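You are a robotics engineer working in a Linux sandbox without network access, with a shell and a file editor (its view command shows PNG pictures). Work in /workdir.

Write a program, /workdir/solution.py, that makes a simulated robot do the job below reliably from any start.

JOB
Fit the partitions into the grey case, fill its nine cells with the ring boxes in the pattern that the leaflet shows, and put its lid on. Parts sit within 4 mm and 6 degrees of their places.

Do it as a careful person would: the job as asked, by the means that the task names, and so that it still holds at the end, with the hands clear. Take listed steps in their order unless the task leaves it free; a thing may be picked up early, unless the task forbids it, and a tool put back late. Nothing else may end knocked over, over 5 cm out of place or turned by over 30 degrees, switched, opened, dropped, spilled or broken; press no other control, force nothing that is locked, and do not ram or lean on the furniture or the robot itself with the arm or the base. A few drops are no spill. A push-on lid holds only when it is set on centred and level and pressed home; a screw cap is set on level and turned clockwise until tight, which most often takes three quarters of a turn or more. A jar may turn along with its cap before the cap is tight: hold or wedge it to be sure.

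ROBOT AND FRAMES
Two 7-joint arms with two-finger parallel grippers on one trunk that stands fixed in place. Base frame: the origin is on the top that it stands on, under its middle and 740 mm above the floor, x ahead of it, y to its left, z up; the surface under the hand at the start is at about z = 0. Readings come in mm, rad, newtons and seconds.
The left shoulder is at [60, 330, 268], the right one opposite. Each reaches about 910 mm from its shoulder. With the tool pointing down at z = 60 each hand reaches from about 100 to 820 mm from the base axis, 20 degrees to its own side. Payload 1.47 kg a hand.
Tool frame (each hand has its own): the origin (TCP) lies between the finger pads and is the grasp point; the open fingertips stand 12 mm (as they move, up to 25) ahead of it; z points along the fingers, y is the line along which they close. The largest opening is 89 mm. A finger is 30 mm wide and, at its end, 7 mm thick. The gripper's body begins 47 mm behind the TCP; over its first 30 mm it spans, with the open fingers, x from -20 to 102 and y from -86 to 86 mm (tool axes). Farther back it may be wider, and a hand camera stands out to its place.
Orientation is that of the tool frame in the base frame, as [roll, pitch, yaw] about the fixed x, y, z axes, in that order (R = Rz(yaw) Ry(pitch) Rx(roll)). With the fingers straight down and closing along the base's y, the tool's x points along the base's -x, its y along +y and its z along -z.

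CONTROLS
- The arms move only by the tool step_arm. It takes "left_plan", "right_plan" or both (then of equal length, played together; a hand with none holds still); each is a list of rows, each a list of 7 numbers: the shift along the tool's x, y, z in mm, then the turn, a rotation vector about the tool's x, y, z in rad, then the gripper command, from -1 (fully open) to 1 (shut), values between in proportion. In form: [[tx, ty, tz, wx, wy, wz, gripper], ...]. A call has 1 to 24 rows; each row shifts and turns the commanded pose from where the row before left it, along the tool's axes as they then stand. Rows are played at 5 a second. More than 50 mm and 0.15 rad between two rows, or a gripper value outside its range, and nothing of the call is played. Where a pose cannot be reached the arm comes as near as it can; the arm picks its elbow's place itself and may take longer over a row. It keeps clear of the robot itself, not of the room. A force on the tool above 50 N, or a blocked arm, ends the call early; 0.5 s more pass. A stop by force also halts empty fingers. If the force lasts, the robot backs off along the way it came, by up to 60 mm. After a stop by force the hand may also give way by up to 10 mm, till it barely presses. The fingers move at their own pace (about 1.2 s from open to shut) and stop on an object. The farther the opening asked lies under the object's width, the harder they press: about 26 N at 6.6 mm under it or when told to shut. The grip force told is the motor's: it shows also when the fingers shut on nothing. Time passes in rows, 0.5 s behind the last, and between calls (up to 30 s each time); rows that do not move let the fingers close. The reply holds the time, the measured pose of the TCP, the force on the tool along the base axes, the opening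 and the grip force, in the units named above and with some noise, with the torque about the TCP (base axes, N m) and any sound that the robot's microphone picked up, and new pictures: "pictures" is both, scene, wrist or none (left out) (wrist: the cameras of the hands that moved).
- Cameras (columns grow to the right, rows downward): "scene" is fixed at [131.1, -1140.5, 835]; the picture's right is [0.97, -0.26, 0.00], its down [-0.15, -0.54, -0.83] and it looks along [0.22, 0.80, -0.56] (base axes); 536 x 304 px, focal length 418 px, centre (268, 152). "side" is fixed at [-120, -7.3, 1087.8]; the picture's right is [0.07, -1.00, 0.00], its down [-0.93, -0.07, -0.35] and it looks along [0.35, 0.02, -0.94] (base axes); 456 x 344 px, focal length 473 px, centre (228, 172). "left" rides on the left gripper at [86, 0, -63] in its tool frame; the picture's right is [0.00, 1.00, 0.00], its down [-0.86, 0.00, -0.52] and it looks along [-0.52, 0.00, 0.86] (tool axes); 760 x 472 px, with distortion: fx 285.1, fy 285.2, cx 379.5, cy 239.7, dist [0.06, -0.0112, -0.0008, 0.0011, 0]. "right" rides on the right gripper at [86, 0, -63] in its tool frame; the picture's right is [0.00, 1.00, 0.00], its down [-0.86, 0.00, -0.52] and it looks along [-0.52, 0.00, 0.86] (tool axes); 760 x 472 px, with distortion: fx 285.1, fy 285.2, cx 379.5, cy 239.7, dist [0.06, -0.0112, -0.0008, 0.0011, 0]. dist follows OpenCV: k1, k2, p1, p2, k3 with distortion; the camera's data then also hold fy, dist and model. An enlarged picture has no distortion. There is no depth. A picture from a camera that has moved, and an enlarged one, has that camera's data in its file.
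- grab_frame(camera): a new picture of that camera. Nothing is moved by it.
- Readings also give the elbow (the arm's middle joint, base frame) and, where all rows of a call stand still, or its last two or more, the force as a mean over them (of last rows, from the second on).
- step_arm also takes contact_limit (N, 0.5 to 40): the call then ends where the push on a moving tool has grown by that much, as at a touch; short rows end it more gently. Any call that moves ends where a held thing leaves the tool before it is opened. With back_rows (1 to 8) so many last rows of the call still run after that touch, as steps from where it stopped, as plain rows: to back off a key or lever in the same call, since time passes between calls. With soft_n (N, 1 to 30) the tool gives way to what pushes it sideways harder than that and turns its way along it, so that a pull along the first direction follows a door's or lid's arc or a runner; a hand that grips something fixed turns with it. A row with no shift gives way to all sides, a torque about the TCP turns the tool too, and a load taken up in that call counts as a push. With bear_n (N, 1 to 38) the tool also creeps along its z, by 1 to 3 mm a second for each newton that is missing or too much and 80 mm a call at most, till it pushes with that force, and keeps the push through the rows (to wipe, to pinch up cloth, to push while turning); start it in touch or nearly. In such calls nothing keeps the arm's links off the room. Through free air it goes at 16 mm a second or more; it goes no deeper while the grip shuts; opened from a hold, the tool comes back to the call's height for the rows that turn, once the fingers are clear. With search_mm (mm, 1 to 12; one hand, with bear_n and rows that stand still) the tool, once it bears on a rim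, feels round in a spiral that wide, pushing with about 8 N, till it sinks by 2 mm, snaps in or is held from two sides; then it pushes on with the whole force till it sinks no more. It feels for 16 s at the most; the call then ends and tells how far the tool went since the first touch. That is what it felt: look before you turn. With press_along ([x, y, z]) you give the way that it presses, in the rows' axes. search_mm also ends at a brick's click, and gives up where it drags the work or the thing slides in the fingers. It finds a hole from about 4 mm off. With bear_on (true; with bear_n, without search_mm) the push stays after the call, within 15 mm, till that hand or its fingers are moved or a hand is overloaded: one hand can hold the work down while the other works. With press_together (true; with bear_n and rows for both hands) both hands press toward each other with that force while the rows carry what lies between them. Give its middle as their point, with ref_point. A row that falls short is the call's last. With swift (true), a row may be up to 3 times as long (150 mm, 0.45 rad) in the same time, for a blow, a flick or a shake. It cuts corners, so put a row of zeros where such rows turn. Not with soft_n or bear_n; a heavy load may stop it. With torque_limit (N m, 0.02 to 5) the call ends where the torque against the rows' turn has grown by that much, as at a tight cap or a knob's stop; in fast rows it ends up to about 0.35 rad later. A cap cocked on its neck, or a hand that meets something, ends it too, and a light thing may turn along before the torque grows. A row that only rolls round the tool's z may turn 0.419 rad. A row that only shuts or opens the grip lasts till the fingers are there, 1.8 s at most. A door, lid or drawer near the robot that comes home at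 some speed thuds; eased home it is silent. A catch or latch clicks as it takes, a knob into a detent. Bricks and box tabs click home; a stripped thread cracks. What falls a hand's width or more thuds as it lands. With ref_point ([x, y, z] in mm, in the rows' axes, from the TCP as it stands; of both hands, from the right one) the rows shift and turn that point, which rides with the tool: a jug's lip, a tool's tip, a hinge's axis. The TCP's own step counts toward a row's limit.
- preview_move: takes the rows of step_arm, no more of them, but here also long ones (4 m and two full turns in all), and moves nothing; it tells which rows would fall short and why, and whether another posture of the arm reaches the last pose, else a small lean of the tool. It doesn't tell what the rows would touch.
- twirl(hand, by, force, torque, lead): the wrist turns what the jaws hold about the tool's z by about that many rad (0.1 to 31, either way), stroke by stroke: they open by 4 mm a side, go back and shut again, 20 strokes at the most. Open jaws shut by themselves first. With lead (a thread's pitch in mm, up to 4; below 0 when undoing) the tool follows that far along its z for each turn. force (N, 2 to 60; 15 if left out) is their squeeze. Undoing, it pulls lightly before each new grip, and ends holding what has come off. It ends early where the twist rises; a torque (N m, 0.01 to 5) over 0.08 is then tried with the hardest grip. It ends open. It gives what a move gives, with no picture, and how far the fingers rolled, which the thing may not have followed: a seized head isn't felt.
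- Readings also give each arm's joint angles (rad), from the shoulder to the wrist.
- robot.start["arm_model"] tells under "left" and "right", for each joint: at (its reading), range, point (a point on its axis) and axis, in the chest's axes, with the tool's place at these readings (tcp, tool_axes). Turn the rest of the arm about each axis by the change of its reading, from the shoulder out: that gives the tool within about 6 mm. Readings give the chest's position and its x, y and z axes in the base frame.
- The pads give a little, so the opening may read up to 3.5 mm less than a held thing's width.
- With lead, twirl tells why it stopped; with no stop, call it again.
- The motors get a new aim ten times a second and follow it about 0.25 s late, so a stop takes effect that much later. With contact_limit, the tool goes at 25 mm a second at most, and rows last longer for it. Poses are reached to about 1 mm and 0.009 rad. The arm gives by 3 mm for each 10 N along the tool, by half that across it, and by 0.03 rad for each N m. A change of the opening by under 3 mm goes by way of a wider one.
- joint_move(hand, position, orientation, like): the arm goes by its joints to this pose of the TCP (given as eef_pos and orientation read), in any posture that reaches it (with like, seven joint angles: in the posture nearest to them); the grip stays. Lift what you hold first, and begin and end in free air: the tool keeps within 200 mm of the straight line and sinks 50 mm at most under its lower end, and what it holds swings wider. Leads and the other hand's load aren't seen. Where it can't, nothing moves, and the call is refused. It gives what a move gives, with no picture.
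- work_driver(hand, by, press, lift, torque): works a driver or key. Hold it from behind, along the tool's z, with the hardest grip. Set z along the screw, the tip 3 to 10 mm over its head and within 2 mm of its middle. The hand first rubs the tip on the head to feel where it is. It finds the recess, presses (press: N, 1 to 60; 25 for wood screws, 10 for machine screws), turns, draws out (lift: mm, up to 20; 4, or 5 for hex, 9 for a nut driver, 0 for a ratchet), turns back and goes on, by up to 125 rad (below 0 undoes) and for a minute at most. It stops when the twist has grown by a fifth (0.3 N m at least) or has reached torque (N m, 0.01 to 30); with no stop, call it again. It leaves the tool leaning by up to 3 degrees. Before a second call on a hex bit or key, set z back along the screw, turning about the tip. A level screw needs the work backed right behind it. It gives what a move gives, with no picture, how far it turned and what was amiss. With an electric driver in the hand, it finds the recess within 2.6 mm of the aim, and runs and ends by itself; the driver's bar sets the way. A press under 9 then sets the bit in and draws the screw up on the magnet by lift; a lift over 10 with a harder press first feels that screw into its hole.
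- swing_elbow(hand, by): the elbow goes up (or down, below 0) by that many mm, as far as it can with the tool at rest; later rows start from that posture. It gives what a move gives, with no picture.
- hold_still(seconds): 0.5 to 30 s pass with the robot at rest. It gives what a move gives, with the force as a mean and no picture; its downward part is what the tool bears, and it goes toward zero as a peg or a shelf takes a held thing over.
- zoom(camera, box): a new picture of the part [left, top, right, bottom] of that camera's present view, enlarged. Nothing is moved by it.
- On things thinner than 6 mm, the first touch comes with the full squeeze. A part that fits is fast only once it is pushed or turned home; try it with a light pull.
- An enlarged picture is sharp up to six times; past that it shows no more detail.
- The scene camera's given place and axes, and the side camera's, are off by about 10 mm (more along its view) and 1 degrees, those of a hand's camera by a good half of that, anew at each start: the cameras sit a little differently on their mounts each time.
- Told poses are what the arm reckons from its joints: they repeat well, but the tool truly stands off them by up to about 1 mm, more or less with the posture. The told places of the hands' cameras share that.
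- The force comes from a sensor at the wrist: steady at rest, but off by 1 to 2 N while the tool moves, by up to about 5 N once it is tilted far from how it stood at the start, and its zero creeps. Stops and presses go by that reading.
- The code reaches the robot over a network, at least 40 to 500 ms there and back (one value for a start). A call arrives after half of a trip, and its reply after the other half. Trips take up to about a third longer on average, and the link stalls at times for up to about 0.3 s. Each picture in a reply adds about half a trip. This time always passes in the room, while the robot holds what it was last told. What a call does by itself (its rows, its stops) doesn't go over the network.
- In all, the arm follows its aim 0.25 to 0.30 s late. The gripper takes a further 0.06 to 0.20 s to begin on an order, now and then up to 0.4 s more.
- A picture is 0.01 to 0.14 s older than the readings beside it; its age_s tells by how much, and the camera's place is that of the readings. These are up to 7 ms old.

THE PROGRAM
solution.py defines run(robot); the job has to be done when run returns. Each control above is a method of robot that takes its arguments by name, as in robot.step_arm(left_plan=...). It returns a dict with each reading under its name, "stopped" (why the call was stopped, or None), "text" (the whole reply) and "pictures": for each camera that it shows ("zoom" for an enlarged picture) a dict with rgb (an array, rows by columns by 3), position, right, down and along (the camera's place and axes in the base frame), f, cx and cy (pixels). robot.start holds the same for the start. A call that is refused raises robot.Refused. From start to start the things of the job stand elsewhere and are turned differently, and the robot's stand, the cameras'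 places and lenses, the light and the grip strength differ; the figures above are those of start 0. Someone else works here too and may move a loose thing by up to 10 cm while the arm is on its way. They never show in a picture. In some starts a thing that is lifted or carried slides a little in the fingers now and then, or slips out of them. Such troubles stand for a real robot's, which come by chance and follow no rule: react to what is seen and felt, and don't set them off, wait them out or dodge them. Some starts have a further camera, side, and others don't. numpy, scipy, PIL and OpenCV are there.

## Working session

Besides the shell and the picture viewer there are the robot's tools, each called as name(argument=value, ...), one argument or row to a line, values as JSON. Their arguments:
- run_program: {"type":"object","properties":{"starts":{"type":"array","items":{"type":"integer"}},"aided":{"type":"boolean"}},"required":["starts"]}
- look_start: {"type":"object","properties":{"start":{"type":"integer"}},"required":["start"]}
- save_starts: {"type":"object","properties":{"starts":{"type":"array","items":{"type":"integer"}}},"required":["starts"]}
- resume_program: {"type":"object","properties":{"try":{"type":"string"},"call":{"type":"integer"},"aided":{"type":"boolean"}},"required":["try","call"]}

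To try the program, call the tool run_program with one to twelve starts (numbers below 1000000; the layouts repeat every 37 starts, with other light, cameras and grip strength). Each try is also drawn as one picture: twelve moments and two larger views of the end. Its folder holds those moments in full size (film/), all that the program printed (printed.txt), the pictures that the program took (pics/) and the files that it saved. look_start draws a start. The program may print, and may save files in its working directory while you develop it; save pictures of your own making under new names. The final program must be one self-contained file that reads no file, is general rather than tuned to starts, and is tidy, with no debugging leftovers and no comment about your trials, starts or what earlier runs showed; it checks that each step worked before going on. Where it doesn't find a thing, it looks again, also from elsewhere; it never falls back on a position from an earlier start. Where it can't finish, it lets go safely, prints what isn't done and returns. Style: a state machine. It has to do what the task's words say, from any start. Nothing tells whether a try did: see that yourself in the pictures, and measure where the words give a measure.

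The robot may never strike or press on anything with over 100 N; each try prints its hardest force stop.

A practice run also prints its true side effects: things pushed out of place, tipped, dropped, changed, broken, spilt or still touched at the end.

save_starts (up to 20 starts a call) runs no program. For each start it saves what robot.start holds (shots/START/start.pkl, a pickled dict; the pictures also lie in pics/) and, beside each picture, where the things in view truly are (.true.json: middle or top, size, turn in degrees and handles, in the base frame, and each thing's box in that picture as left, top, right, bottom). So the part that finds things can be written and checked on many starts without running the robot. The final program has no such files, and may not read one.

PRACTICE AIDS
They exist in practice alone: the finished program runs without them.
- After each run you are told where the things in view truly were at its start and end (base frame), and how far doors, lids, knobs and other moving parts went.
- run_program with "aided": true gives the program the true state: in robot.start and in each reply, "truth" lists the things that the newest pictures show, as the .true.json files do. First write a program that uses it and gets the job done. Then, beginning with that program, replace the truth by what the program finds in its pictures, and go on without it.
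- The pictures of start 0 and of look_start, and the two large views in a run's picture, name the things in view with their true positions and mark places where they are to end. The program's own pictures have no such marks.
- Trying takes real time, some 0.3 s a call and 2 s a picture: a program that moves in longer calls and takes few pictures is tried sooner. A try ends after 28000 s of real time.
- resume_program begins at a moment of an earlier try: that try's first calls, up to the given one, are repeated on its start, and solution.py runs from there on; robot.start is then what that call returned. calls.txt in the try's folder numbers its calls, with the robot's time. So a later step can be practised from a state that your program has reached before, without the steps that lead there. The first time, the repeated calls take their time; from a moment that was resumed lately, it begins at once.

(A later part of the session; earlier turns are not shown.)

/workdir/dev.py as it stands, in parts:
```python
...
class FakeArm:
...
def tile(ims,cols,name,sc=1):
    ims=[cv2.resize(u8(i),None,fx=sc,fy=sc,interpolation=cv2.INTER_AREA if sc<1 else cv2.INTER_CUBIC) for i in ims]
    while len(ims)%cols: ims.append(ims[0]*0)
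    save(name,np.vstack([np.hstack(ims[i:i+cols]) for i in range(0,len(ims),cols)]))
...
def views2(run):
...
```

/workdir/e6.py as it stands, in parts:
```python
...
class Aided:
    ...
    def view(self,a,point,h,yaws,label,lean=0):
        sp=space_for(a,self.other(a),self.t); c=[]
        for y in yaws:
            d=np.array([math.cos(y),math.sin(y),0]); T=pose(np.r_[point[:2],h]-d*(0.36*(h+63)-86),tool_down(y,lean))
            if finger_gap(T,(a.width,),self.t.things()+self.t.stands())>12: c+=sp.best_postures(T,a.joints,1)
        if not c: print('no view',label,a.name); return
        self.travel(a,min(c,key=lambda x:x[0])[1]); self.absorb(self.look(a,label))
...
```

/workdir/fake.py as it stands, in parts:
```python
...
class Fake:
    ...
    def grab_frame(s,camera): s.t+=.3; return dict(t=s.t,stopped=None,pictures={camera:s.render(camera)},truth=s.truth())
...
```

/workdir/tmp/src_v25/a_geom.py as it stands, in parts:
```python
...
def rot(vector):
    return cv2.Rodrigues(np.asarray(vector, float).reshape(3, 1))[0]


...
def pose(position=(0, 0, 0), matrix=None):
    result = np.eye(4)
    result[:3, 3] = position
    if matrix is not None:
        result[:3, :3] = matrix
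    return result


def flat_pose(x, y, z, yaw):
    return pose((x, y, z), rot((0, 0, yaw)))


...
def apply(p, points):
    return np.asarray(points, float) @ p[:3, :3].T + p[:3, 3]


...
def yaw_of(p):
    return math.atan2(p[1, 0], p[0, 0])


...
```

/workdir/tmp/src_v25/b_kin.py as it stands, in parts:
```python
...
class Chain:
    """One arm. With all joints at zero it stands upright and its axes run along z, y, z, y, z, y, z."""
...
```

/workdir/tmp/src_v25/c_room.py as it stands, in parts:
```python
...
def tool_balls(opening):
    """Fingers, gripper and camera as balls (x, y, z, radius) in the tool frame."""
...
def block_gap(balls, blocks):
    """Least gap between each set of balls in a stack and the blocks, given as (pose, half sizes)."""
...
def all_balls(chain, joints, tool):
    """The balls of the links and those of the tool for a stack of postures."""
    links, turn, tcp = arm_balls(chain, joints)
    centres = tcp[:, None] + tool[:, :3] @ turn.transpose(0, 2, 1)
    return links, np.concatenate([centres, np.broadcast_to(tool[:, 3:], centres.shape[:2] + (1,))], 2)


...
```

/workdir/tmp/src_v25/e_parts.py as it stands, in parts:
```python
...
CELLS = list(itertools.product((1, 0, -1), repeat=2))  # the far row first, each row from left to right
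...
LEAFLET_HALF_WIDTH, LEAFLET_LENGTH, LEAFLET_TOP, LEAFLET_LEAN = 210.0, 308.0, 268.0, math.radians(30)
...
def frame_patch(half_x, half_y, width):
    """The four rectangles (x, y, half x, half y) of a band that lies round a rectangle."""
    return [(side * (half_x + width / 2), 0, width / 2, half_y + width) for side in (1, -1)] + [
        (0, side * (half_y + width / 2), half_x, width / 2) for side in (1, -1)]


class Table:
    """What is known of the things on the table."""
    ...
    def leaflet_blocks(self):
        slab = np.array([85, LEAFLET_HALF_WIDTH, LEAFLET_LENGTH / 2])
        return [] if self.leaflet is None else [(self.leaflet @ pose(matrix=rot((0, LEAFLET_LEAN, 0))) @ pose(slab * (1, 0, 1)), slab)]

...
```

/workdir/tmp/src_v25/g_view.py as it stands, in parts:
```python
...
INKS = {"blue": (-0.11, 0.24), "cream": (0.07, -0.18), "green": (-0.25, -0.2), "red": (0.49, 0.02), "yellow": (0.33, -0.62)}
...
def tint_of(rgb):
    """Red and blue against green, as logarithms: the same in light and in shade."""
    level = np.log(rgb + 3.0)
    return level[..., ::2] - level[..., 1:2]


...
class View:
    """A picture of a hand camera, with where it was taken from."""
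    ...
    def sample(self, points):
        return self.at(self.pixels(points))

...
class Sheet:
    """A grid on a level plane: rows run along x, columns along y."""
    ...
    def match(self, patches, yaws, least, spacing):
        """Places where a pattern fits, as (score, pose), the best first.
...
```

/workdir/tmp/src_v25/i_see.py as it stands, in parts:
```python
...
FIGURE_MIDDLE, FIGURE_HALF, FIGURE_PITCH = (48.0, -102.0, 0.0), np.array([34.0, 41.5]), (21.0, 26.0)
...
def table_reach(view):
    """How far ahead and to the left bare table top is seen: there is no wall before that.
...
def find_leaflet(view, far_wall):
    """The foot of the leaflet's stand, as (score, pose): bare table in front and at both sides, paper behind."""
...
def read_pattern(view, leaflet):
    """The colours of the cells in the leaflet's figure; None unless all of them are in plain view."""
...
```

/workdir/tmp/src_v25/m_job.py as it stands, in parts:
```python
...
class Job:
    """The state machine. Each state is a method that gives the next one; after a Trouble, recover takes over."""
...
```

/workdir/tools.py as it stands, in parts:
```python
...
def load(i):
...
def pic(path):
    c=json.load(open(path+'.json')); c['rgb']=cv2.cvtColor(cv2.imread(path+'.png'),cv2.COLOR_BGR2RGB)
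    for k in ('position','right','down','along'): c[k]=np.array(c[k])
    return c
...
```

```bash
cd /workdir && cat > t_leaf.py <<'EOF'
from dev import *
L=[r for r in views2('066_start950505') if r]
last={r['arm']:r for r in L}
def mkview(f):
    h=f.split('_')[-1]; r=last[h]
    a=FakeArm(h); a.mount=r['mount']; a.gains=None if h not in G else G[h]; a.width=88.8; a.mount_error=r['mount_error'].copy()
    v=View(pic(f),a); G[h]=a.gains; return v
G={}
d='runs/065_start950505/pics/'
F=[d+'000_left',d+'000_right']+[f[:-4] for f in sorted(glob.glob(d+'*.png')) if '000_' not in f]
V=[mkview(f) for f in F]
print(G,{h:last[h]['gains'] for h in last})
true=L[10]['leaflet']
reach=np.max([table_reach(v) for v in V[:6]],0); print(reach)
for f,v in list(zip(F,V))[:26]:
    s,p=find_leaflet(v,reach[0])
    print(f.split('/')[-1], table_reach(v), round(float(s),2), None if p is None else (p[:2,3],round(math.degrees(yaw_of(p)))), read_pattern(v,true))
EOF
python t_leaf.py
```

```text
{'left': array([0.99, 1.  , 1.05], dtype=float32), 'right': array([0.98, 1.  , 1.06], dtype=float32)} {'right': array([0.98, 1.  , 1.06], dtype=float32), 'left': array([0.99, 1.  , 1.05], dtype=float32)}
[743.2  481.96]
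000_left [737.65 481.96] 2.1 (array([492.55, -48.18]), 6) ('blue', 'green', 'red', 'cream', 'yellow', 'cream', 'red', 'green', 'blue')
000_right [743.2    4.56] 0.0 None None
006_right [740.45 170.29] 0.0 None None
009_right [739.37 481.33] 1.51 (array([471.37,  -3.48]), 4) None
012_right [645.2  475.86] 1.49 (array([472.31,  -0.56]), 4) None
015_right [558.34   9.14] 0.0 None None
019_left [735.22 231.26] 1.42 (array([475.95,   0.71]), 4) None
022_left [738.26 480.37] 1.55 (array([472.04,  -6.57]), 4) None
024_left [661.95 471.32] 1.5 (array([469.8 ,  -0.54]), 4) None
028_left [543.43  20.66] 0.0 None None
031_left [739.92 143.36] 0.0 None None
033_left [739.86 479.5 ] 1.61 (array([471.26,  -9.81]), 4) None
036_left [462.05 421.66] 1.54 (array([469.88,   2.65]), 4) None
039_left [535.47   6.46] 0.0 None None
043_right [740.64 143.94] 0.0 None None
046_right [741.25 481.17] 1.54 (array([471.41,  -7.27]), 4) None
049_right [696.58 429.2 ] 1.55 (array([468.4 ,  -1.66]), 4) None
051_right [538.27  17.16] 0.0 None None
055_right [741.85 230.05] 1.57 (array([472.07,  -1.17]), 4) None
057_right [741.22 482.22] 1.6 (array([472.26,  -8.16]), 4) None
060_right [724.33 464.3 ] 1.59 (array([468.37,  -0.16]), 4) None
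062_right [537.57  27.  ] 0.0 None None
066_left [738.9  209.61] 1.34 (array([474.2,  -3. ]), 4) None
068_left [739.11 480.02] 1.59 (array([470.44,  -6.76]), 4) None
071_left [743.03 470.82] 1.59 (array([469.99,   1.66]), 4) None
074_left [535.22  41.52] 0.0 None None
```

```bash
cd /workdir && python - <<'EOF'
import cv2,numpy as np,glob
a='runs/065_start950505/pics/'; b='runs/066_start950505/pics/'
print(sorted(glob.glob(b+'0[0-2]*.png')))
ims=[cv2.imread(a+'009_right.png'),cv2.imread(sorted(glob.glob(b+'0[0-2]*_right.png'))[2])]
cv2.imwrite('tmp/cmp.png',np.hstack(ims))
EOF
```

```text
['runs/066_start950505/pics/000_left.png', 'runs/066_start950505/pics/000_right.png', 'runs/066_start950505/pics/000_scene.png', 'runs/066_start950505/pics/000_side.png', 'runs/066_start950505/pics/006_right.png', 'runs/066_start950505/pics/009_right.png', 'runs/066_start950505/pics/012_right.png', 'runs/066_start950505/pics/015_right.png', 'runs/066_start950505/pics/019_left.png', 'runs/066_start950505/pics/022_left.png', 'runs/066_start950505/pics/024_left.png', 'runs/066_start950505/pics/028_left.png']
```

View /workdir/tmp/cmp.png

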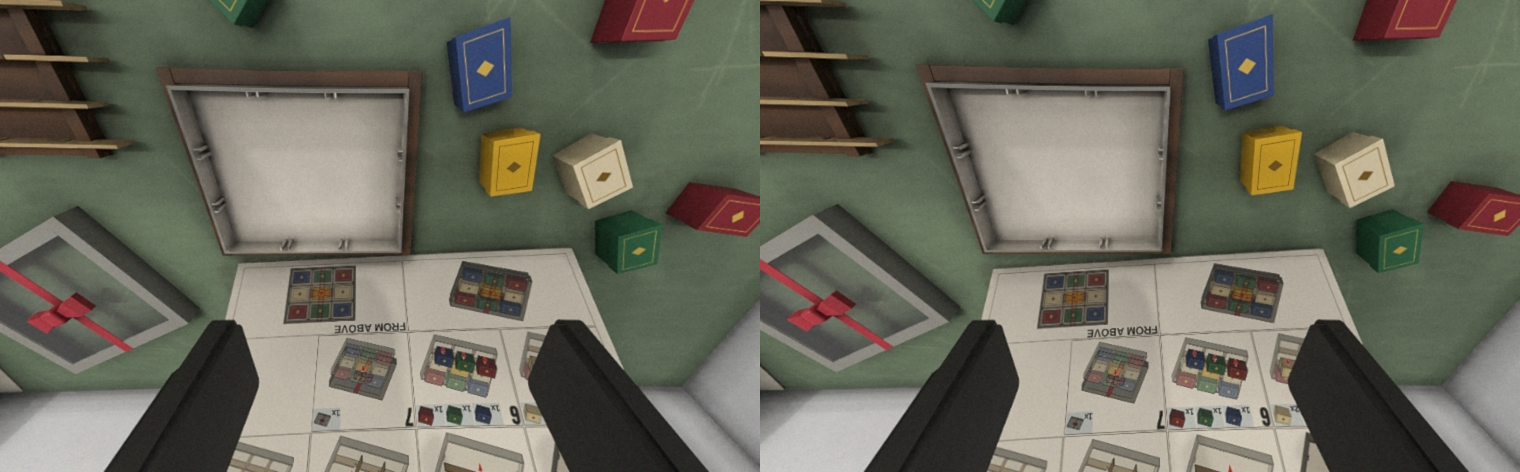

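View /workdir/runs/065_start950505/film.png

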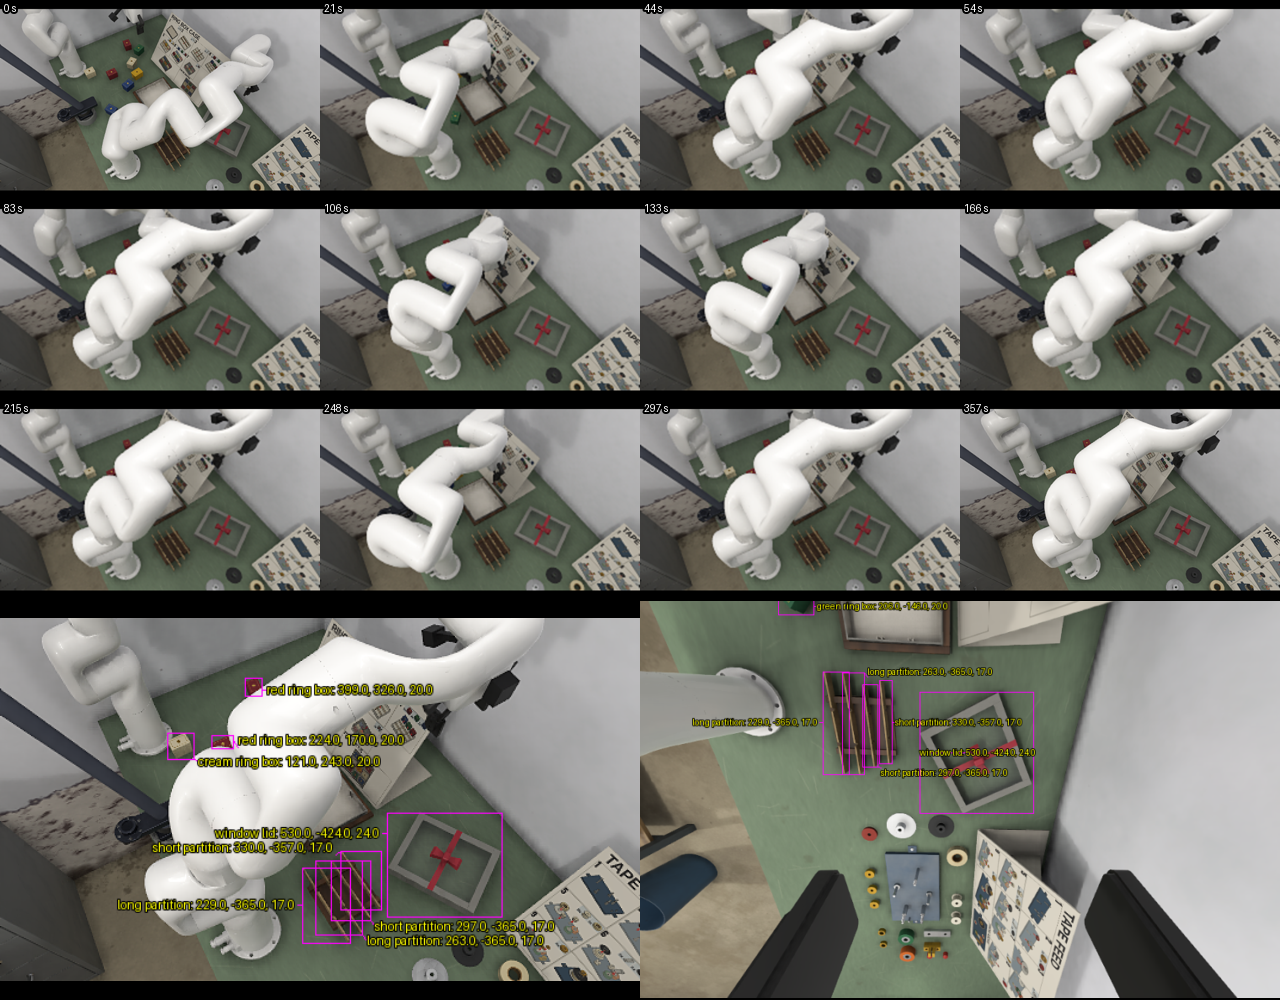

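```bash
cd /workdir && head -8 runs/066_start950505/calls.txt; cat >> t_leaf.py <<'EOF'
print('---- 066')
ims=[]
def pageim(v,leaflet):
    sheet, page = Sheet((110,0,0), (130,260), 1.0), leaflet @ pose(matrix=rot((0, LEAFLET_LEAN - math.pi / 2, 0)))
    return v.sample(apply(page, sheet.points))[0][::-1,::-1]
def detail(view,leaflet):
    sheet, page = Sheet(FIGURE_MIDDLE, 80, 1.5), leaflet @ pose(matrix=rot((0, LEAFLET_LEAN - math.pi / 2, 0)))
    level = np.log(view.sample(apply(page, sheet.points))[0][..., 1] + 3)
    patches = [(level, 1.0, frame_patch(*(FIGURE_HALF + 2), 4)), (level, -1.0, frame_patch(*(FIGURE_HALF - 3), 3))]
    beside_ribbon = [(x, y) for x in (-4, 0, 4) for y in (-7, -5, 5, 7)]
    spots = np.array([[(*(np.multiply(cell, FIGURE_PITCH) + spot), 0) for spot in beside_ribbon] for cell in CELLS])
    out=[]
    for s, figure in sheet.match(patches, [0], 0.3, 60):
        colours, clear = view.sample(apply(page @ figure, spots))
        unlike = np.linalg.norm(tint_of(colours.mean(1))[:, None] - list(INKS.values()), axis=2)
        out.append((round(float(s),2),figure[:2,3],bool(clear.all()),round(float(unlike.min(1).max()),2)))
    return out
for i,r in enumerate(L[:8]):
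    v=r['view'](); s,p=find_leaflet(v,reach[0])
    print(i,round(float(s),2), None if p is None else (p[:2,3],round(math.degrees(yaw_of(p)))), detail(v,true)[:2], '| 065', detail(V[2+i],true)[:2])
    if i in(1,2,5): ims+=[pageim(V[2+i],true),pageim(v,true)]
tile(ims,2,'leaf.png',1.3)
EOF
python t_leaf.py | sed -n '/---- 066/,$p'
```

```text
1 4.3 s joint_move
2 5.8 s joint_move
3 8.5 s joint_move
4 10.0 s joint_move
5 10.5 s grab_frame
6 13.4 s joint_move
7 13.8 s grab_frame
8 21.1 s joint_move
---- 066
0 1.57 (array([482.06, -18.78]), 4) [(0.32, array([ 38.5, -71. ]), True, 0.25)] | 065 []
1 1.95 (array([479.44, -11.79]), 4) [(0.57, array([ 37., -71.]), True, 0.06)] | 065 []
2 1.7 (array([476.32,  -4.88]), 4) [] | 065 []
3 0.0 None [(0.49, array([ 35.5, -71. ]), True, 0.19)] | 065 [(0.34, array([ 26.5, -69.5]), True, 0.21)]
4 1.65 (array([480.34, -11.47]), 4) [(0.33, array([ 37., -71.]), False, 0.27)] | 065 []
5 1.91 (array([480.06, -17.8 ]), 4) [(0.56, array([ 35.5, -72.5]), True, 0.09)] | 065 []
6 1.67 (array([478.19,  -7.44]), 4) [(0.31, array([ 34., -71.]), True, 0.21)] | 065 []
7 0.0 None [(0.5, array([ 32.5, -71. ]), True, 0.21)] | 065 [(0.39, array([ 23.5, -71. ]), True, 0.22)]
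```

View /workdir/tmp/leaf.png

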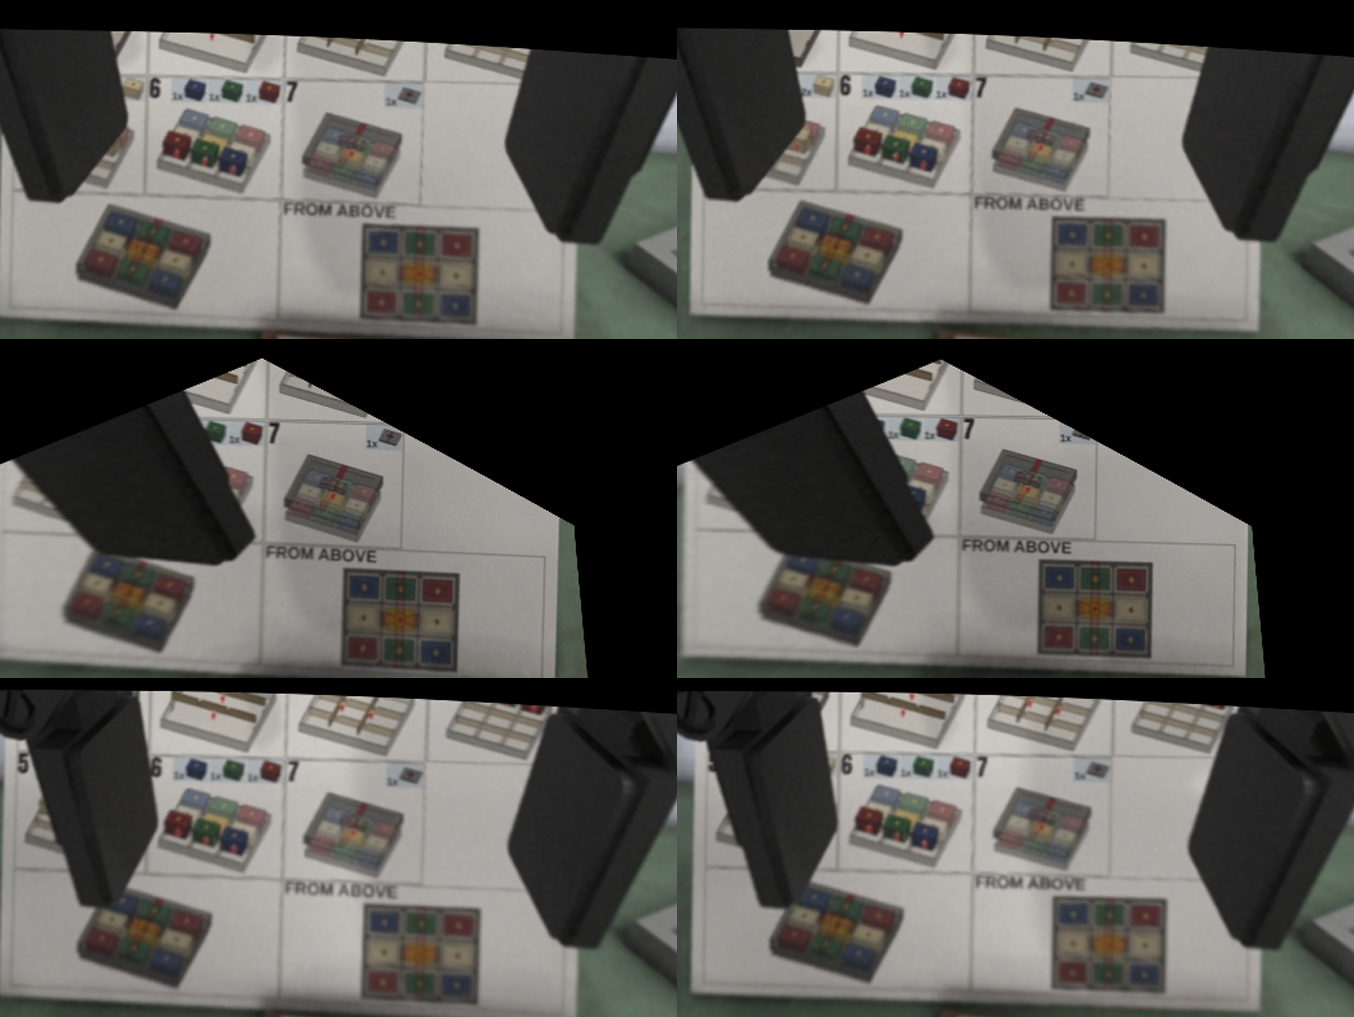

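```bash
cd /workdir && cat src/[a-m]_*.py > solution.py && cat >> solution.py <<'EOF'


class Probe:
    def __init__(self, robot):
        self.robot, self.start, self.Refused, self.n = robot, robot.start, robot.Refused, 0
        print([(x["centre"], x["yaw"]) for x in robot.start["truth"] if "leaflet" in x["name"]])
        for h in ("left", "right"):
            print(h, robot.start[h + "_eef_pos"], robot.start[h + "_orientation"], robot.start[h + "_joint angles"])

    def __getattr__(self, name):
        def call(**kw):
            r = getattr(self.robot, name)(**kw)
            if name == "joint_move":
                self.n += 1
                h = kw["hand"]
                print(self.n, h, r[h + "_eef_pos"], r[h + "_orientation"], r[h + "_joint angles"], r[h + "_contact_force"], r["stopped"])
                for cam in ("scene",):
                    t = self.robot.grab_frame(camera=cam)["truth"]
                    print("   ", cam, [(x["centre"], x["yaw"]) for x in t if "leaflet" in x["name"]])
                if self.n >= 5:
                    raise SystemExit
            return r
        return call


def run(robot):
    try:
        Job(Probe(robot)).run()
    except SystemExit:
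        pass
EOF
cat src/c_room.py; sed -n 150,200p src/e_parts.py; sed -n 20,60p src/m_job.py
```

```text
# ---------------------------------------------------------------- clearance

MAX_OPENING = 88.8
# link, joint that it is measured from (shoulder, elbow, wrist), x, y, z, radius; the left arm is the mirror image
ARM_BALLS = np.array([
    (0, 0, 0, 0, -262, 62), (0, 0, 0, 0, -200, 48), (0, 0, 0, 0, -150, 48), (0, 0, 0, 0, -100, 48),
    (0, 0, 0, 0, -50, 48), (0, 0, 0, 0, 0, 52), (1, 0, 0, 70, 0, 54), (1, 0, 0, 65, 95, 54), (1, 0, 0, 0, 110, 50),
    (1, 0, 0, 0, 180, 48), (2, 1, -52, 0, -50, 48), (2, 1, 0, 0, 0, 52), (3, 1, 0, -70, 0, 52),
    (3, 1, -72, -65, 65, 52), (3, 1, -77, 0, 75, 50), (3, 1, -77, 0, 160, 45), (4, 2, 0, -20, -130, 40),
    (4, 2, 0, -55, -75, 38), (4, 2, 0, -62, 0, 44), (5, 2, 0, 0, 0, 52), (5, 2, -76, 0, -15, 44),
    (5, 2, -76, 0, 35, 42), (5, 2, -76, 0, 85, 42)], float)
# Detours keep within these angles: in a more contorted posture the robot may take another one than it was asked for.
EASY_JOINTS = (-2.7, -1.05, -2.0, 0.9, -1.2, 0.5, -2.9), (2.7, 1.05, 2.0, 2.8, 1.2, 2.3, 2.9)
FOOT, FAR_LINKS = slice(0, 7), slice(16, None)
POST_BALLS = np.array([(0, 0, 25, 52), (25, 0, 90, 38), (-45, 0, 90, 48), (-120, 0, 810, 80)]
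                      + [(*p, 32) for p in line_points((-40, 0, 130), (-150, 0, 720), 50)], float)


def tip_reach(opening):
    """How far the fingertips stand ahead of the TCP."""
    return float(np.interp(opening, (0, 22, 40, 53, 67, 89), (24.6, 25.0, 24.0, 22.3, 19.4, 14.5)))


def tool_balls(opening):
    """Fingers, gripper and camera as balls (x, y, z, radius) in the tool frame."""
    y, z = opening / 2, tip_reach(opening)
    finger = [(x, y + dy, z - dz, 1) for x in (-14, -5, 5, 14) for dy, dz in ((1, 1), (6, 1), (1, 11), (13, 8.7))]
    finger += [(x, y + 7, z - dz, 7) for x in (-8, 8) for dz in (24, 36)]
    finger += [(0, y + 11, z - 46, 14), (0, y + 26, z - 61, 17), (0, y / 2 + 30, -75, 20), (0, 18, -105, 36)]
    finger = np.array(finger, float)
    rest = [(0, 0, -140, 42), (86, 0, -71, 25), (70, 0, -105, 18), (48, 0, -130, 18)]
    return np.vstack([finger, finger * (1, -1, 1, 1), rest])


def hull_balls(opening):
    """The rougher shape by which the robot keeps the tool clear of itself."""
    side = np.array([(0, opening / 2, 12, 18), (0, opening / 2 + 6, -20, 20), (0, 62, -58, 26), (0, 42, -100, 40)], float)
    return np.vstack([side, side * (1, -1, 1, 1), [(0, 0, -140, 44), (86, 0, -71, 28), (55, 0, -115, 25)]])


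def moved_balls(p, balls):
    return np.column_stack([apply(p, balls[:, :3]), balls[:, 3]])


def block_balls(half):
    """Points over the faces of a block, as balls of no size."""
    grid = np.array(list(itertools.product(*(np.linspace(-h, h, 2 + int(h / 16)) for h in half))))
    return np.column_stack([grid, np.zeros(len(grid))])


def ball_gap(balls, others):
    """Least gap between each set of balls in a stack and the other balls."""
    a, b = balls[..., :3], others[..., :3]
    square = (a * a).sum(-1)[..., :, None] + (b * b).sum(-1)[..., None, :] - 2 * a @ np.swapaxes(b, -1, -2)
    return ((np.sqrt(np.abs(square)) - others[..., None, :, 3]).min(-1) - balls[..., 3]).min(-1)


def block_gap(balls, blocks):
    """Least gap between each set of balls in a stack and the blocks, given as (pose, half sizes)."""
    least = np.full(balls.shape[:-2], 1000.0)
    flat = balls.reshape(-1, 4).T.copy()
    for place, half in blocks:
        outside = np.abs(place[:3, :3].T @ (flat[:3] - place[:3, 3:])) - half[:, None]
        distance = np.sqrt((np.maximum(outside, 0) ** 2).sum(0)) + np.minimum(outside.max(0), 0)
        least = np.minimum(least, (distance - flat[3]).reshape(balls.shape[:-1]).min(-1))
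    return least


def arm_balls(chain, joints):
    """The balls of the links and the poses of the tool for a stack of postures."""
    links, elbow, wrist, tcp = chain.forward(joints)
    origins = np.stack([np.broadcast_to(chain.shoulder, elbow.shape), elbow, wrist], 1)
    local = ARM_BALLS[:, 2:5] * (1, chain.sign[0], 1)
    centres = origins[:, ARM_BALLS[:, 1].astype(int)] + np.einsum(
        "nkij,kj->nki", links[:, ARM_BALLS[:, 0].astype(int)], local)
    radii = np.broadcast_to(ARM_BALLS[:, 5:], centres.shape[:2] + (1,))
    return np.concatenate([centres, radii], 2), links[:, 6] @ chain.mount, tcp


def all_balls(chain, joints, tool):
    """The balls of the links and those of the tool for a stack of postures."""
    links, turn, tcp = arm_balls(chain, joints)
    centres = tcp[:, None] + tool[:, :3] @ turn.transpose(0, 2, 1)
    return links, np.concatenate([centres, np.broadcast_to(tool[:, 3:], centres.shape[:2] + (1,))], 2)


class Space:
    """The room that one arm has: walls, the rest of the robot, leaflet stands and low things."""

    # from the walls, the table top, the post, the arms; links and tool from the stands; tool from low things
    MARGINS = np.array([32.0, 130.0, 5.0, 26.0, 25.0, 25.0, 10.0])

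    def __init__(self, chain, opening, load, walls, stands, things, other_arm):
        self.chain, self.walls, self.stands, self.things, self.other_arm = chain, walls, stands, things, other_arm
        rough = np.vstack([hull_balls(opening), load[::3]])
        self.tool, self.rough = np.vstack([rough, tool_balls(opening), load]), len(rough)

    def slack(self, joints, arm_only=False):
        """By how much each posture is clear beyond each margin."""
        links, tool = all_balls(self.chain, joints, self.tool[:self.rough] if arm_only else self.tool)
        moving, rough, fine = links[:, FOOT.stop - 1:], tool[:, :self.rough], tool[:, self.rough:]
        both = np.concatenate([moving, rough], 1)
        arms = np.min([ball_gap(np.concatenate([links[:, FAR_LINKS], rough], 1), links[:, FOOT]),
                       ball_gap(rough, links[:, 7:18]) + 16, ball_gap(both, self.other_arm)], 0)
        gaps = [block_gap(both, self.walls), moving[:, :, 2].min(1), ball_gap(both, POST_BALLS), arms,
                block_gap(moving, self.stands)]
        if not arm_only:
            gaps += [block_gap(fine, self.stands), block_gap(fine, self.things)]
        return np.column_stack(gaps) - self.MARGINS[:len(gaps)]

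    def crowding(self, joints):
        """The cost of each posture for coming near something. The robot guards itself, so that margin may be cut."""
        slack = self.slack(joints, arm_only=True)
        return np.where((slack > (0, 0, 0, -22, 0)).all(1), 2.0 * np.exp(-np.maximum(slack.min(1), -22) / 12), np.inf)

    def best_postures(self, target, near=None, count=3):
        """A few clear postures for the pose, unlike each other, as (cost, joints), the best first."""
        found = self.chain.postures(target)[::2]
        if not len(found):
            return []
        to_limit = np.minimum(found - self.chain.low, self.chain.high - found)
        cost = ((600 - self.chain.forward(found)[1][:, 2]) / 300 + 0.25 * found[:, 2] ** 2 + 0.25 * found[:, 4] ** 2
                + 1.5 * np.exp(-to_limit / 0.2).sum(1) + 3.0 * np.exp(-np.abs(found[:, 5]) / 0.2)
                + 1.5 * np.exp(-(found[:, 3] - 0.4) / 0.25))
        if near is not None:
            cost += 0.15 * np.abs(found - near).sum(1)
        keep = cost < cost.min() + 3.5
        found, cost = found[keep], cost[keep] + self.crowding(found[keep])
        best = []
        while len(best) < count and np.isfinite(cost.min()):
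            best.append((cost.min(), found[cost.argmin()]))
            cost[np.abs(found - best[-1][1]).max(1) < 0.6] = np.inf
        return best

    def passable(self, way, floor):
        for a, b in zip(way, way[1:]):
            between = line_points(a, b, 0.04)
            if (self.slack(between[::6]) < floor).any() or (self.slack(between) < floor).any():
                return False
        return True

    def route(self, start, goal, retry=0):
        """Postures to go through, by straight joint moves; None if no way is found. Each retry gives another way."""
        floor = np.minimum(0.0, self.slack(np.array([start, goal])).min(0) - 2)
        ends = [(start, goal)]
        for height in (0, 25, 60, 130, 220):
            if height:
                lifted = [self.chain.follow(q, raised(self.chain.tool(q), height)) for q in (start, goal)]
                ends.append(tuple(old if new is None else new for old, new in zip(ends[-1], lifted)))
            a, b = ends[-1]
            low = [self.chain.tool(q)[2, 3] for q in (a, b)]
            middle = self.chain.tool((a + b) / 2)
            bowed = self.chain.follow((a + b) / 2, raised(middle, max(0.0, max(low) - middle[2, 3])))
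            for way in ([start, a, b, goal], [start, a, bowed, b, goal]):
                if retry < 2 and height >= 100 * retry and all(q is not None for q in way) and self.passable(way, floor):
                    return way[1:]
        trees = [[[end[0], lifted] for lifted in end if self.passable([end[0], lifted], floor)] for end in zip(*ends)]
        way = self.wander(trees, floor, np.random.default_rng(retry))
        return None if way is None else self.shortened(way, floor)[1:]

    def wander(self, trees, floor, dice):
        """Grows the lists of clear ways that lead out from both ends, ever more widely, till two of them meet."""
        start, goal = (tree[0][0] for tree in trees)
        for attempt in range(900):
            grown, other = trees[attempt % 2], trees[1 - attempt % 2]
            target = start + (goal - start) * dice.random() + dice.normal(0, 0.25 + min(1.2, attempt / 150), 7)
            target = np.clip(target, *EASY_JOINTS)
            way = min(grown, key=lambda way: math.dist(way[-1], target))
            target = way[-1] + (target - way[-1]) * min(1.0, 1.2 / math.dist(way[-1], target))
            if self.slack(target[None]).min() > 5 and self.passable([way[-1], target], floor):
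                grown.append(way + [target])
                rest = min(other, key=lambda way: math.dist(way[-1], target))
                if self.passable([target, rest[-1]], floor):
                    return (grown[-1] + rest[::-1])[::1 - 2 * (attempt % 2)]
        return None

    def shortened(self, way, floor):
        """The way without the postures that can be skipped; the lifted ones at its ends stay."""
        short, last = way[:2], 1
        while last < len(way) - 2:
            last = next(i for i in range(len(way) - 2, last, -1) if i == last + 1 or self.passable([way[last], way[i]], floor))
            short.append(way[last])
        return short + way[-1:]


class Table:
    """What is known of the things on the table."""

    def __init__(self):
        self.case = None
        self.leaflet = None
        self.reach = np.full(2, -math.inf)
        self.fence = math.inf
        self.parts = []
        self.seats = []

    def walls(self):
        """Blocks for all that lies ahead of and to the left of the table top that has been seen, and behind the robot."""
        far, left = np.maximum(self.reach, (450, 440))
        return [(pose((0, left + 500, 0)), np.array([3000, 500, 3000]))] + [
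            (pose((x, 0, 0)), np.array([500, 3000, 3000])) for x in (far + 500, -800)]

    def leaflet_blocks(self):
        slab = np.array([85, LEAFLET_HALF_WIDTH, LEAFLET_LENGTH / 2])
        return [] if self.leaflet is None else [(self.leaflet @ pose(matrix=rot((0, LEAFLET_LEAN, 0))) @ pose(slab * (1, 0, 1)), slab)]

    def stands(self):
        """Blocks for the leaflet, and for whatever may stand in the neighbouring workplace beyond the fence."""
        if self.case is None:
            return self.leaflet_blocks()
        return self.leaflet_blocks() + [(pose((self.case[0, 3] + 610, self.fence - 500, 0)), np.array([500, 500, LEAFLET_TOP]))]

    def things(self, without=None):
        """Blocks for the table top and the low things on it."""
        blocks = [(pose(-UP * 100), np.array([3000, 3000, 100]))]
        if self.case is not None:
            blocks += tray_blocks(self.case, CASE_HALF, CASE_WALL, CASE_RIM) + [(self.case, np.r_[CASE_HALF, CASE_FLOOR])]
            blocks += tray_blocks(self.case, HOLDER_HALF, 10.0, HOLDER_TOP)
        return blocks + [block for part in self.parts if part is not without for block in part.blocks]

    def set_case(self, place):
        """The parts that sit in the case go with it."""
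        if self.case is not None:
            place = turned_like(place, self.case)
            for seat in self.seats:
                if seat.part:
                    seat.part.pose = place @ inverse(self.case) @ seat.part.pose
        self.case = place
        self.fence = min(self.fence, place[1, 3] - 400)

    def in_case(self, point, margin=0.0):
        return bool((np.abs(apply(inverse(self.case), point)[:2]) < CASE_HALF + margin).all())

    def astray(self, part):
        self.room_views, self.leaflet_views = [], []
        self.sighting = None  # a view, and the place in it of what may be a fallen part
        self.seat, self.transfer = None, None
        self.held = None  # the pose of the part in the hand, in the tool frame
        self.lid_spot = None
        self.shunned = []
        self.troubles = 0
        self.stuck = False  # whether the last trouble was that an arm found no way

    def run(self):
        state = self.find_case
        while state is not None:
            try:
                state = state()
            except Exception as trouble:
                print(f"{state.__name__}: {trouble}")
                self.troubles += 1
                self.stuck = isinstance(trouble, NoWay)
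                state = self.recover if self.troubles < 40 else self.finish
                if self.troubles > 43:
                    break
        left = [str(seat) for seat in self.table.seats if seat.part is None] if self.table.seats else ["the whole job"]
        print("Not done: " + "; ".join(left) if left else "The case is packed and its lid is on.")

    # ------------------------------------------------------------ what the states use

    @property
    def arm(self):
        return self.arms[0]

    def use(self, arm):
        """Gets the other arm out of the way."""
        self.arms.sort(key=lambda other: other is not arm)
        self.park(self.arms[1])

    def park(self, arm):
        if np.abs(arm.joints - arm.parking).max() > 0.3:
            self.travel(arm, arm.parking)

    def travel(self, arm, joints):
        carried = self.transfer.part if len(arm.load) else None
```

run_program(
  starts=[950505],
  aided=true,
)

```text
start 950505: the program ran to its end; ended at 18 s after 11 calls; force stops 0; side effects: none; picture: runs/067_start950505/film.png
truly, at the start (base frame, mm): long partition middle [229.0, -365.0, 17.0], turned -90.0 degrees; short partition middle [297.0, -365.0, 17.0], turned -90.0 degrees; long partition middle [263.0, -365.0, 17.0], turned -90.0 degrees; short partition middle [330.0, -357.0, 17.0], turned -90.0 degrees; red ring box middle [224.0, 170.0, 20.0], turned 179.0 degrees; green ring box middle [440.0, 251.0, 20.0], turned -159.0 degrees; blue ring box middle [265.0, 52.0, 20.0], turned -164.0 degrees; cream ring box middle [356.0, 181.0, 20.0], turned -145.0 degrees; yellow ring box middle [345.0, 95.0, 20.0], turned 8.0 degrees; cream ring box middle [121.0, 243.0, 20.0], turned -179.0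 degrees; blue ring box middle [122.0, -44.0, 20.0], turned -61.0 degrees; green ring box middle [206.0, -146.0, 20.0], turned -134.0 degrees; red ring box middle [399.0, 326.0, 20.0], turned 81.0 degrees; window lid middle [530.0, -424.0, 24.0], turned -63.0 degrees; case leaflet middle [588.0, -36.0, 133.0], turned -84.0 degrees; trade case middle [365.0, -110.0, 13.0], turned -90.0 degrees
truly, at the end (base frame, mm): long partition middle [229.0, -365.0, 17.0], turned -90.0 degrees; short partition middle [297.0, -365.0, 17.0], turned -90.0 degrees; long partition middle [263.0, -365.0, 17.0], turned -90.0 degrees; short partition middle [330.0, -357.0, 17.0], turned -90.0 degrees; red ring box middle [224.0, 170.0, 20.0], turned 179.0 degrees; green ring box middle [440.0, 251.0, 20.0], turned -159.0 degrees; blue ring box middle [265.0, 52.0, 20.0], turned -164.0 degrees; cream ring box middle [356.0, 181.0, 20.0], turned -145.0 degrees; yellow ring box middle [345.0, 95.0, 20.0], turned 8.0 degrees; cream ring box middle [121.0, 243.0, 20.0], turned -179.0 degrees; blue ring box middle [122.0, -44.0, 20.0], turned -61.0 degrees; green ring box middle [206.0, -146.0, 20.0], turned -134.0 degrees; red ring box middle [399.0, 326.0, 20.0], turned 81.0 degrees; window lid middle [530.0, -424.0, 24.0], turned -63.0 degrees; trade case middle [365.0, -110.0, 13.0], turned -90.0 degrees; case leaflet middle [572.0, -8.0, 133.0], turned -86.0 degrees
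[([588.0, -36.0, 133.0], -84.0)]
left [376.2, 108.4, 340.9] [-3.141, 0.0, 3.142] [0.677, -0.312, -0.056, 2.035, -0.017, 1.419, -2.515]
right [665.1, -330.0, 179.0] [3.141, 0.0, -3.142] [-0.656, 0.689, 0.911, 1.484, -0.559, 1.243, -2.815]
1 left [492.5, 282.2, 478.3] [3.103, 0.218, -1.601] [1.435, 0.176, -1.384, 1.255, -0.045, 1.897, -1.56] [-0.7, -0.2, -0.1] None
    scene [([588.0, -36.0, 133.0], -84.0)]
2 right [665.0, -330.6, 239.3] [3.141, 0.002, -3.142] [-0.658, 0.663, 0.974, 1.361, -0.543, 1.393, -2.836] [0.0, -0.2, 0.5] None
    scene [([588.0, -36.0, 133.0], -84.0)]
3 right [311.6, -188.1, 320.5] [3.138, 0.0, 2.794] [0.34, -0.661, 0.122, 2.349, 0.077, 1.45, -2.367] [0.1, -0.3, 0.0] None
    scene [([572.0, -8.0, 133.0], -86.0)]
4 right [312.2, -187.0, 261.1] [3.14, 0.0, 2.794] [0.354, -0.66, 0.127, 2.517, 0.082, 1.281, -2.363] [0.3, 0.0, 0.2] None
    scene [([572.0, -8.0, 133.0], -86.0)]
5 right [340.4, -30.0, 260.9] [3.14, -0.003, 3.142] [0.625, -0.22, 0.178, 2.175, 0.045, 1.187, -2.361] [0.1, 0.0, 0.1] None
    scene [([572.0, -8.0, 133.0], -86.0)]
```

```bash
cd /workdir && grep -n "LEAFLET" src/*.py | head; sed -n 1,140p src/d_arm.py; grep -n "def space_for" -A14 src/*.py; ls runs/067_start950505 runs/067_start950505/film; ls shots | head -50 | tr '\n' ' '
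```

```text
src/e_parts.py:16:LEAFLET_HALF_WIDTH, LEAFLET_LENGTH, LEAFLET_TOP, LEAFLET_LEAN = 210.0, 308.0, 268.0, math.radians(30)
src/e_parts.py:170:        slab = np.array([85, LEAFLET_HALF_WIDTH, LEAFLET_LENGTH / 2])
src/e_parts.py:171:        return [] if self.leaflet is None else [(self.leaflet @ pose(matrix=rot((0, LEAFLET_LEAN, 0))) @ pose(slab * (1, 0, 1)), slab)]
src/e_parts.py:177:        return self.leaflet_blocks() + [(pose((self.case[0, 3] + 610, self.fence - 500, 0)), np.array([500, 500, LEAFLET_TOP]))]
src/i_see.py:79:    half = LEAFLET_HALF_WIDTH
src/i_see.py:89:    sheet, page = Sheet(FIGURE_MIDDLE, 80, 1.5), leaflet @ pose(matrix=rot((0, LEAFLET_LEAN - math.pi / 2, 0)))

# ---------------------------------------------------------------- moving

class Trouble(Exception):
    """A step did not work; the state that tried it may look again and retry."""


class NoWay(Trouble):
    """An arm can't get to where it was sent; it still stands in free air."""


class Arm:
    """One arm with its gripper: keeps the newest readings and plays moves."""

    def __init__(self, robot, name, readings):
        self.robot, self.name, self.readings = robot, name, readings
        self.chain = Chain(robot.start["arm_model"][name], robot.start["chest position"])
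        self.opening = MAX_OPENING
        self.load = np.zeros((0, 4))
        self.mount = inverse(self.pose) @ camera_pose(robot.start["pictures"][name])
        self.mount_error = np.zeros(6)
        self.calibrated = False
        self.gains = None
        self.case = None  # where this arm's camera found the case
        self.parking = None
        self.aim = self.pose

    def reading(self, key):
        return np.array(self.readings[f"{self.name}_{key}"], float)

    @property
    def pose(self):
        return pose(self.reading("eef_pos"), Rotation.from_euler("xyz", self.reading("orientation")).as_matrix())

    @property
    def joints(self):
        return self.reading("joint angles")

    @property
    def width(self):
        return float(self.reading("grip_width"))

    def choose_parking(self, walls):
        """High over its own side, with the shoulder's bulge turned to the back; it leans away from a near wall."""
        side = self.chain.sign[0]
        for lean in (-0.1, 0.12, 0.22):
            self.parking = np.array([1.45 * side, lean, -1.45 * side, 1.25, 0.0, 1.9, -1.6 * side]) * self.chain.sign
            if block_gap(arm_balls(self.chain, self.parking)[0], walls)[0] > 50:
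                break

    def note(self, reply):
        self.readings.update(reply)
        return reply

    def plan(self, rows):
        command = float(np.clip(1 - 2 * self.opening / MAX_OPENING, -1, 1))
        return {f"{self.name}_plan": [[float(value) for value in row] + [command] for row in rows]}

    def play(self, rows, **options):
        return self.note(self.robot.step_arm(**self.plan(rows), **options))

    def may_reach(self, target):
        """Whether the robot's guard against meeting itself allows the pose in some posture."""
        step = inverse(self.pose) @ target
        reply = self.robot.preview_move(**self.plan([np.r_[step[:3, 3], rotvec(step[:3, :3])]]))
        return "no clear posture" not in reply["text"]

    def rows_through(self, targets, step):
        rows = []
        for start, end in zip([self.aim, *targets], targets):
            turn, shift = rotvec(start[:3, :3].T @ end[:3, :3]), end[:3, 3] - start[:3, 3]
            count = math.ceil(max(1, np.linalg.norm(shift) / step, np.linalg.norm(turn) / min(0.1, step / 150)))
            rows += [np.r_[(start[:3, :3] @ rot(turn * i / count)).T @ shift / count, turn / count] for i in range(count)]
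        return rows

    def glide(self, *targets, step=20.0, **options):
        """Goes straight from pose to pose; tells whether it got to the last one."""
        rows = self.rows_through(targets, step)
        for first in range(0, len(rows), 24):
            if self.play(rows[first:first + 24], **options)["stopped"]:
                self.aim = self.pose
                return False
        distance, angle = apart(self.pose, targets[-1])
        arrived = distance < 3 and angle < 0.03
        self.aim = targets[-1] if arrived else self.pose
        return arrived

    def grip(self, opening):
        self.opening = opening
        self.play([np.zeros(6)])

    def joint_move(self, joints):
        target = self.chain.tool(joints)
        reply = self.note(self.robot.joint_move(
            hand=self.name, position=target[:3, 3].tolist(), like=np.asarray(joints).tolist(),
            orientation=Rotation.from_matrix(target[:3, :3]).as_euler("xyz").tolist()))
        self.aim = self.pose if reply["stopped"] else target
        return not reply["stopped"]

    def legs(self, start, goal):
        """Splits a joint move until the tool keeps near the straight line between the ends of each part."""
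        path = self.chain.forward(start + np.linspace(0, 1, 9)[:, None] * (goal - start))[3]
        stray = np.linalg.norm(path - (path[0] + np.linspace(0, 1, 9)[:, None] * (path[-1] - path[0])), axis=1)
        if stray.max() < 120 and path[:, 2].min() > min(path[0, 2], path[-1, 2]) - 30:
            return [goal] if np.abs(goal - start).max() > 0.004 else []
        return self.legs(start, (start + goal) / 2) + self.legs((start + goal) / 2, goal)

src/f_plan.py:12:def space_for(arm, other, table, opening=None, without=None, other_joints=None):
src/f_plan.py-13-    other_joints = other.joints if other_joints is None else other_joints
src/f_plan.py-14-    balls = np.vstack([part[0] for part in all_balls(other.chain, other_joints, hull_balls(other.width))])
src/f_plan.py-15-    return Space(arm.chain, arm.width if opening is None else opening, arm.load,
src/f_plan.py-16-                 table.walls(), table.stands(), table.things(without), balls)
src/f_plan.py-17-
src/f_plan.py-18-
src/f_plan.py-19-def shaft(space, low, height, near=None):
src/f_plan.py-20-    """A posture at that height over a pose from which the tool can go straight down to it, as (cost, joints)."""
src/f_plan.py-21-    best = math.inf, None
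src/f_plan.py-22-    for cost, joints in space.best_postures(low, near):
src/f_plan.py-23-        way = [joints if cost < best[0] else None]
src/f_plan.py-24-        for fraction in (0.33, 0.67, 1.0):
src/f_plan.py-25-            if way[-1] is not None:
src/f_plan.py-26-                way.append(space.chain.follow(way[-1], raised(low, height * fraction)))
runs/067_start950505:
calls.txt
film
film.png
pics
printed.txt
solution.py

runs/067_start950505/film:
00_0s.png
01_5s.png
02_5s.png
03_7s.png
04_7s.png
05_11s.png
06_11s.png
07_13s.png
08_13s.png
09_17s.png
10_17s.png
11_18s.png
0 1 10 11 12 13 14 15 16 17 18 19 2 20 21 22 23 24 25 26 27 28 29 3 30 31 32 33 34 35 36 4 5 6 7 8 9 
```

save_starts(
  starts=[950505],
)

```text
shots/950505: start.pkl, pics/000_scene.true.json, pics/000_right.true.json, pics/000_left.true.json, pics/000_side.true.json
```

```bash
cd /workdir && cat > t_clear.py <<'EOF'
from dev import *
s,T=load(950505)
ch=Chain(s['arm_model']['right'],s['chest position'])
a=np.array([-0.658, 0.663, 0.974, 1.361, -0.543, 1.393, -2.836]); b=np.array([0.34, -0.661, 0.122, 2.349, 0.077, 1.45, -2.367])
t=Table()
lf=[x for x in T if 'leaflet' in x['name']][0]; print(lf)
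yaw=math.radians(lf['yaw']+90)
for name,L in (('est',flat_pose(486.3,-59.8,0,math.radians(6))),('cal',flat_pose(492.5,-48.2,0,math.radians(6)))):
    t.leaflet=L
    print(name)
    for u in np.linspace(0,1,11):
        q=a+(b-a)*u
        links,tool=all_balls(ch,q,tool_balls(88.8))
        print(round(u,1),ch.tool(q)[:3,3],round(float(block_gap(tool,t.leaflet_blocks())[0])),round(float(block_gap(links[:,6:],t.leaflet_blocks())[0])))
    P=t.leaflet_blocks()[0]
    print(apply(P[0],np.array(list(itertools.product(*[(-h,h) for h in P[1]])))))
EOF
python t_clear.py
```

```text
{'name': 'case leaflet', 'centre': [588.0, -36.0, 133.0], 'size': [420.0, 193.0, 265.0], 'yaw': -84.0, 'tilt': 0, 'foot_top_z': [0.0, 265.0], 'box': [128, 23, 231, 150]}
est
0.0 [ 665.43 -330.14  240.04] 4 114
0.1 [ 635.12 -289.36  247.6 ] -9 104
0.2 [ 601.76 -258.75  256.4 ] 20 116
0.3 [ 566.68 -236.55  266.77] 51 136
0.4 [ 530.59 -220.95  278.39] 84 163
0.5 [ 493.91 -210.32  290.4 ] 118 194
0.6 [ 456.9  -203.26  301.68] 153 228
0.7 [ 419.87 -198.59  311.06] 188 264
0.8 [ 383.14 -195.21  317.58] 222 299
0.9 [ 347.01 -192.12  320.67] 254 332
1.0 [ 311.61 -188.35  320.25] 285 361
[[ 508.25 -268.65    0.  ]
 [ 661.41 -252.55  266.74]
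 [ 464.35  149.05    0.  ]
 [ 617.51  165.15  266.74]
 [ 654.67 -253.26  -85.  ]
 [ 807.83 -237.16  181.74]
 [ 610.77  164.44  -85.  ]
 [ 763.92  180.54  181.74]]
cal
0.0 [ 665.43 -330.14  240.04] 10 120
0.1 [ 635.12 -289.36  247.6 ] -3 107
0.2 [ 601.76 -258.75  256.4 ] 26 119
0.3 [ 566.68 -236.55  266.77] 57 140
0.4 [ 530.59 -220.95  278.39] 90 167
0.5 [ 493.91 -210.32  290.4 ] 125 199
0.6 [ 456.9  -203.26  301.68] 160 233
0.7 [ 419.87 -198.59  311.06] 194 269
0.8 [ 383.14 -195.21  317.58] 228 305
0.9 [ 347.01 -192.12  320.67] 260 338
1.0 [ 311.61 -188.35  320.25] 291 368
[[ 514.45 -257.05    0.  ]
 [ 667.61 -240.95  266.74]
 [ 470.55  160.65    0.  ]
 [ 623.71  176.75  266.74]
 [ 660.87 -241.66  -85.  ]
 [ 814.03 -225.56  181.74]
 [ 616.97  176.04  -85.  ]
 [ 770.12  192.14  181.74]]
```

```bash
cd /workdir && python - <<'EOF'
import cv2,numpy as np
d='runs/067_start950505/film/'
ims=[cv2.imread(d+f) for f in ('03_7s.png','05_11s.png')]
r=cv2.imread('runs/067_start950505/pics/000_right.png'); s=cv2.imread('runs/067_start950505/pics/000_side.png')
top=np.hstack([cv2.resize(i,None,fx=1.4,fy=1.4) for i in ims])
bot=np.zeros((472,top.shape[1],3),np.uint8); bot[:,:760]=r; s=cv2.resize(s,None,fx=1.37,fy=1.37); bot[:s.shape[0],770:770+s.shape[1]]=s
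cv2.imwrite('tmp/cmp.png',np.vstack([top,bot]))
EOF
```

```text
(no output)
```

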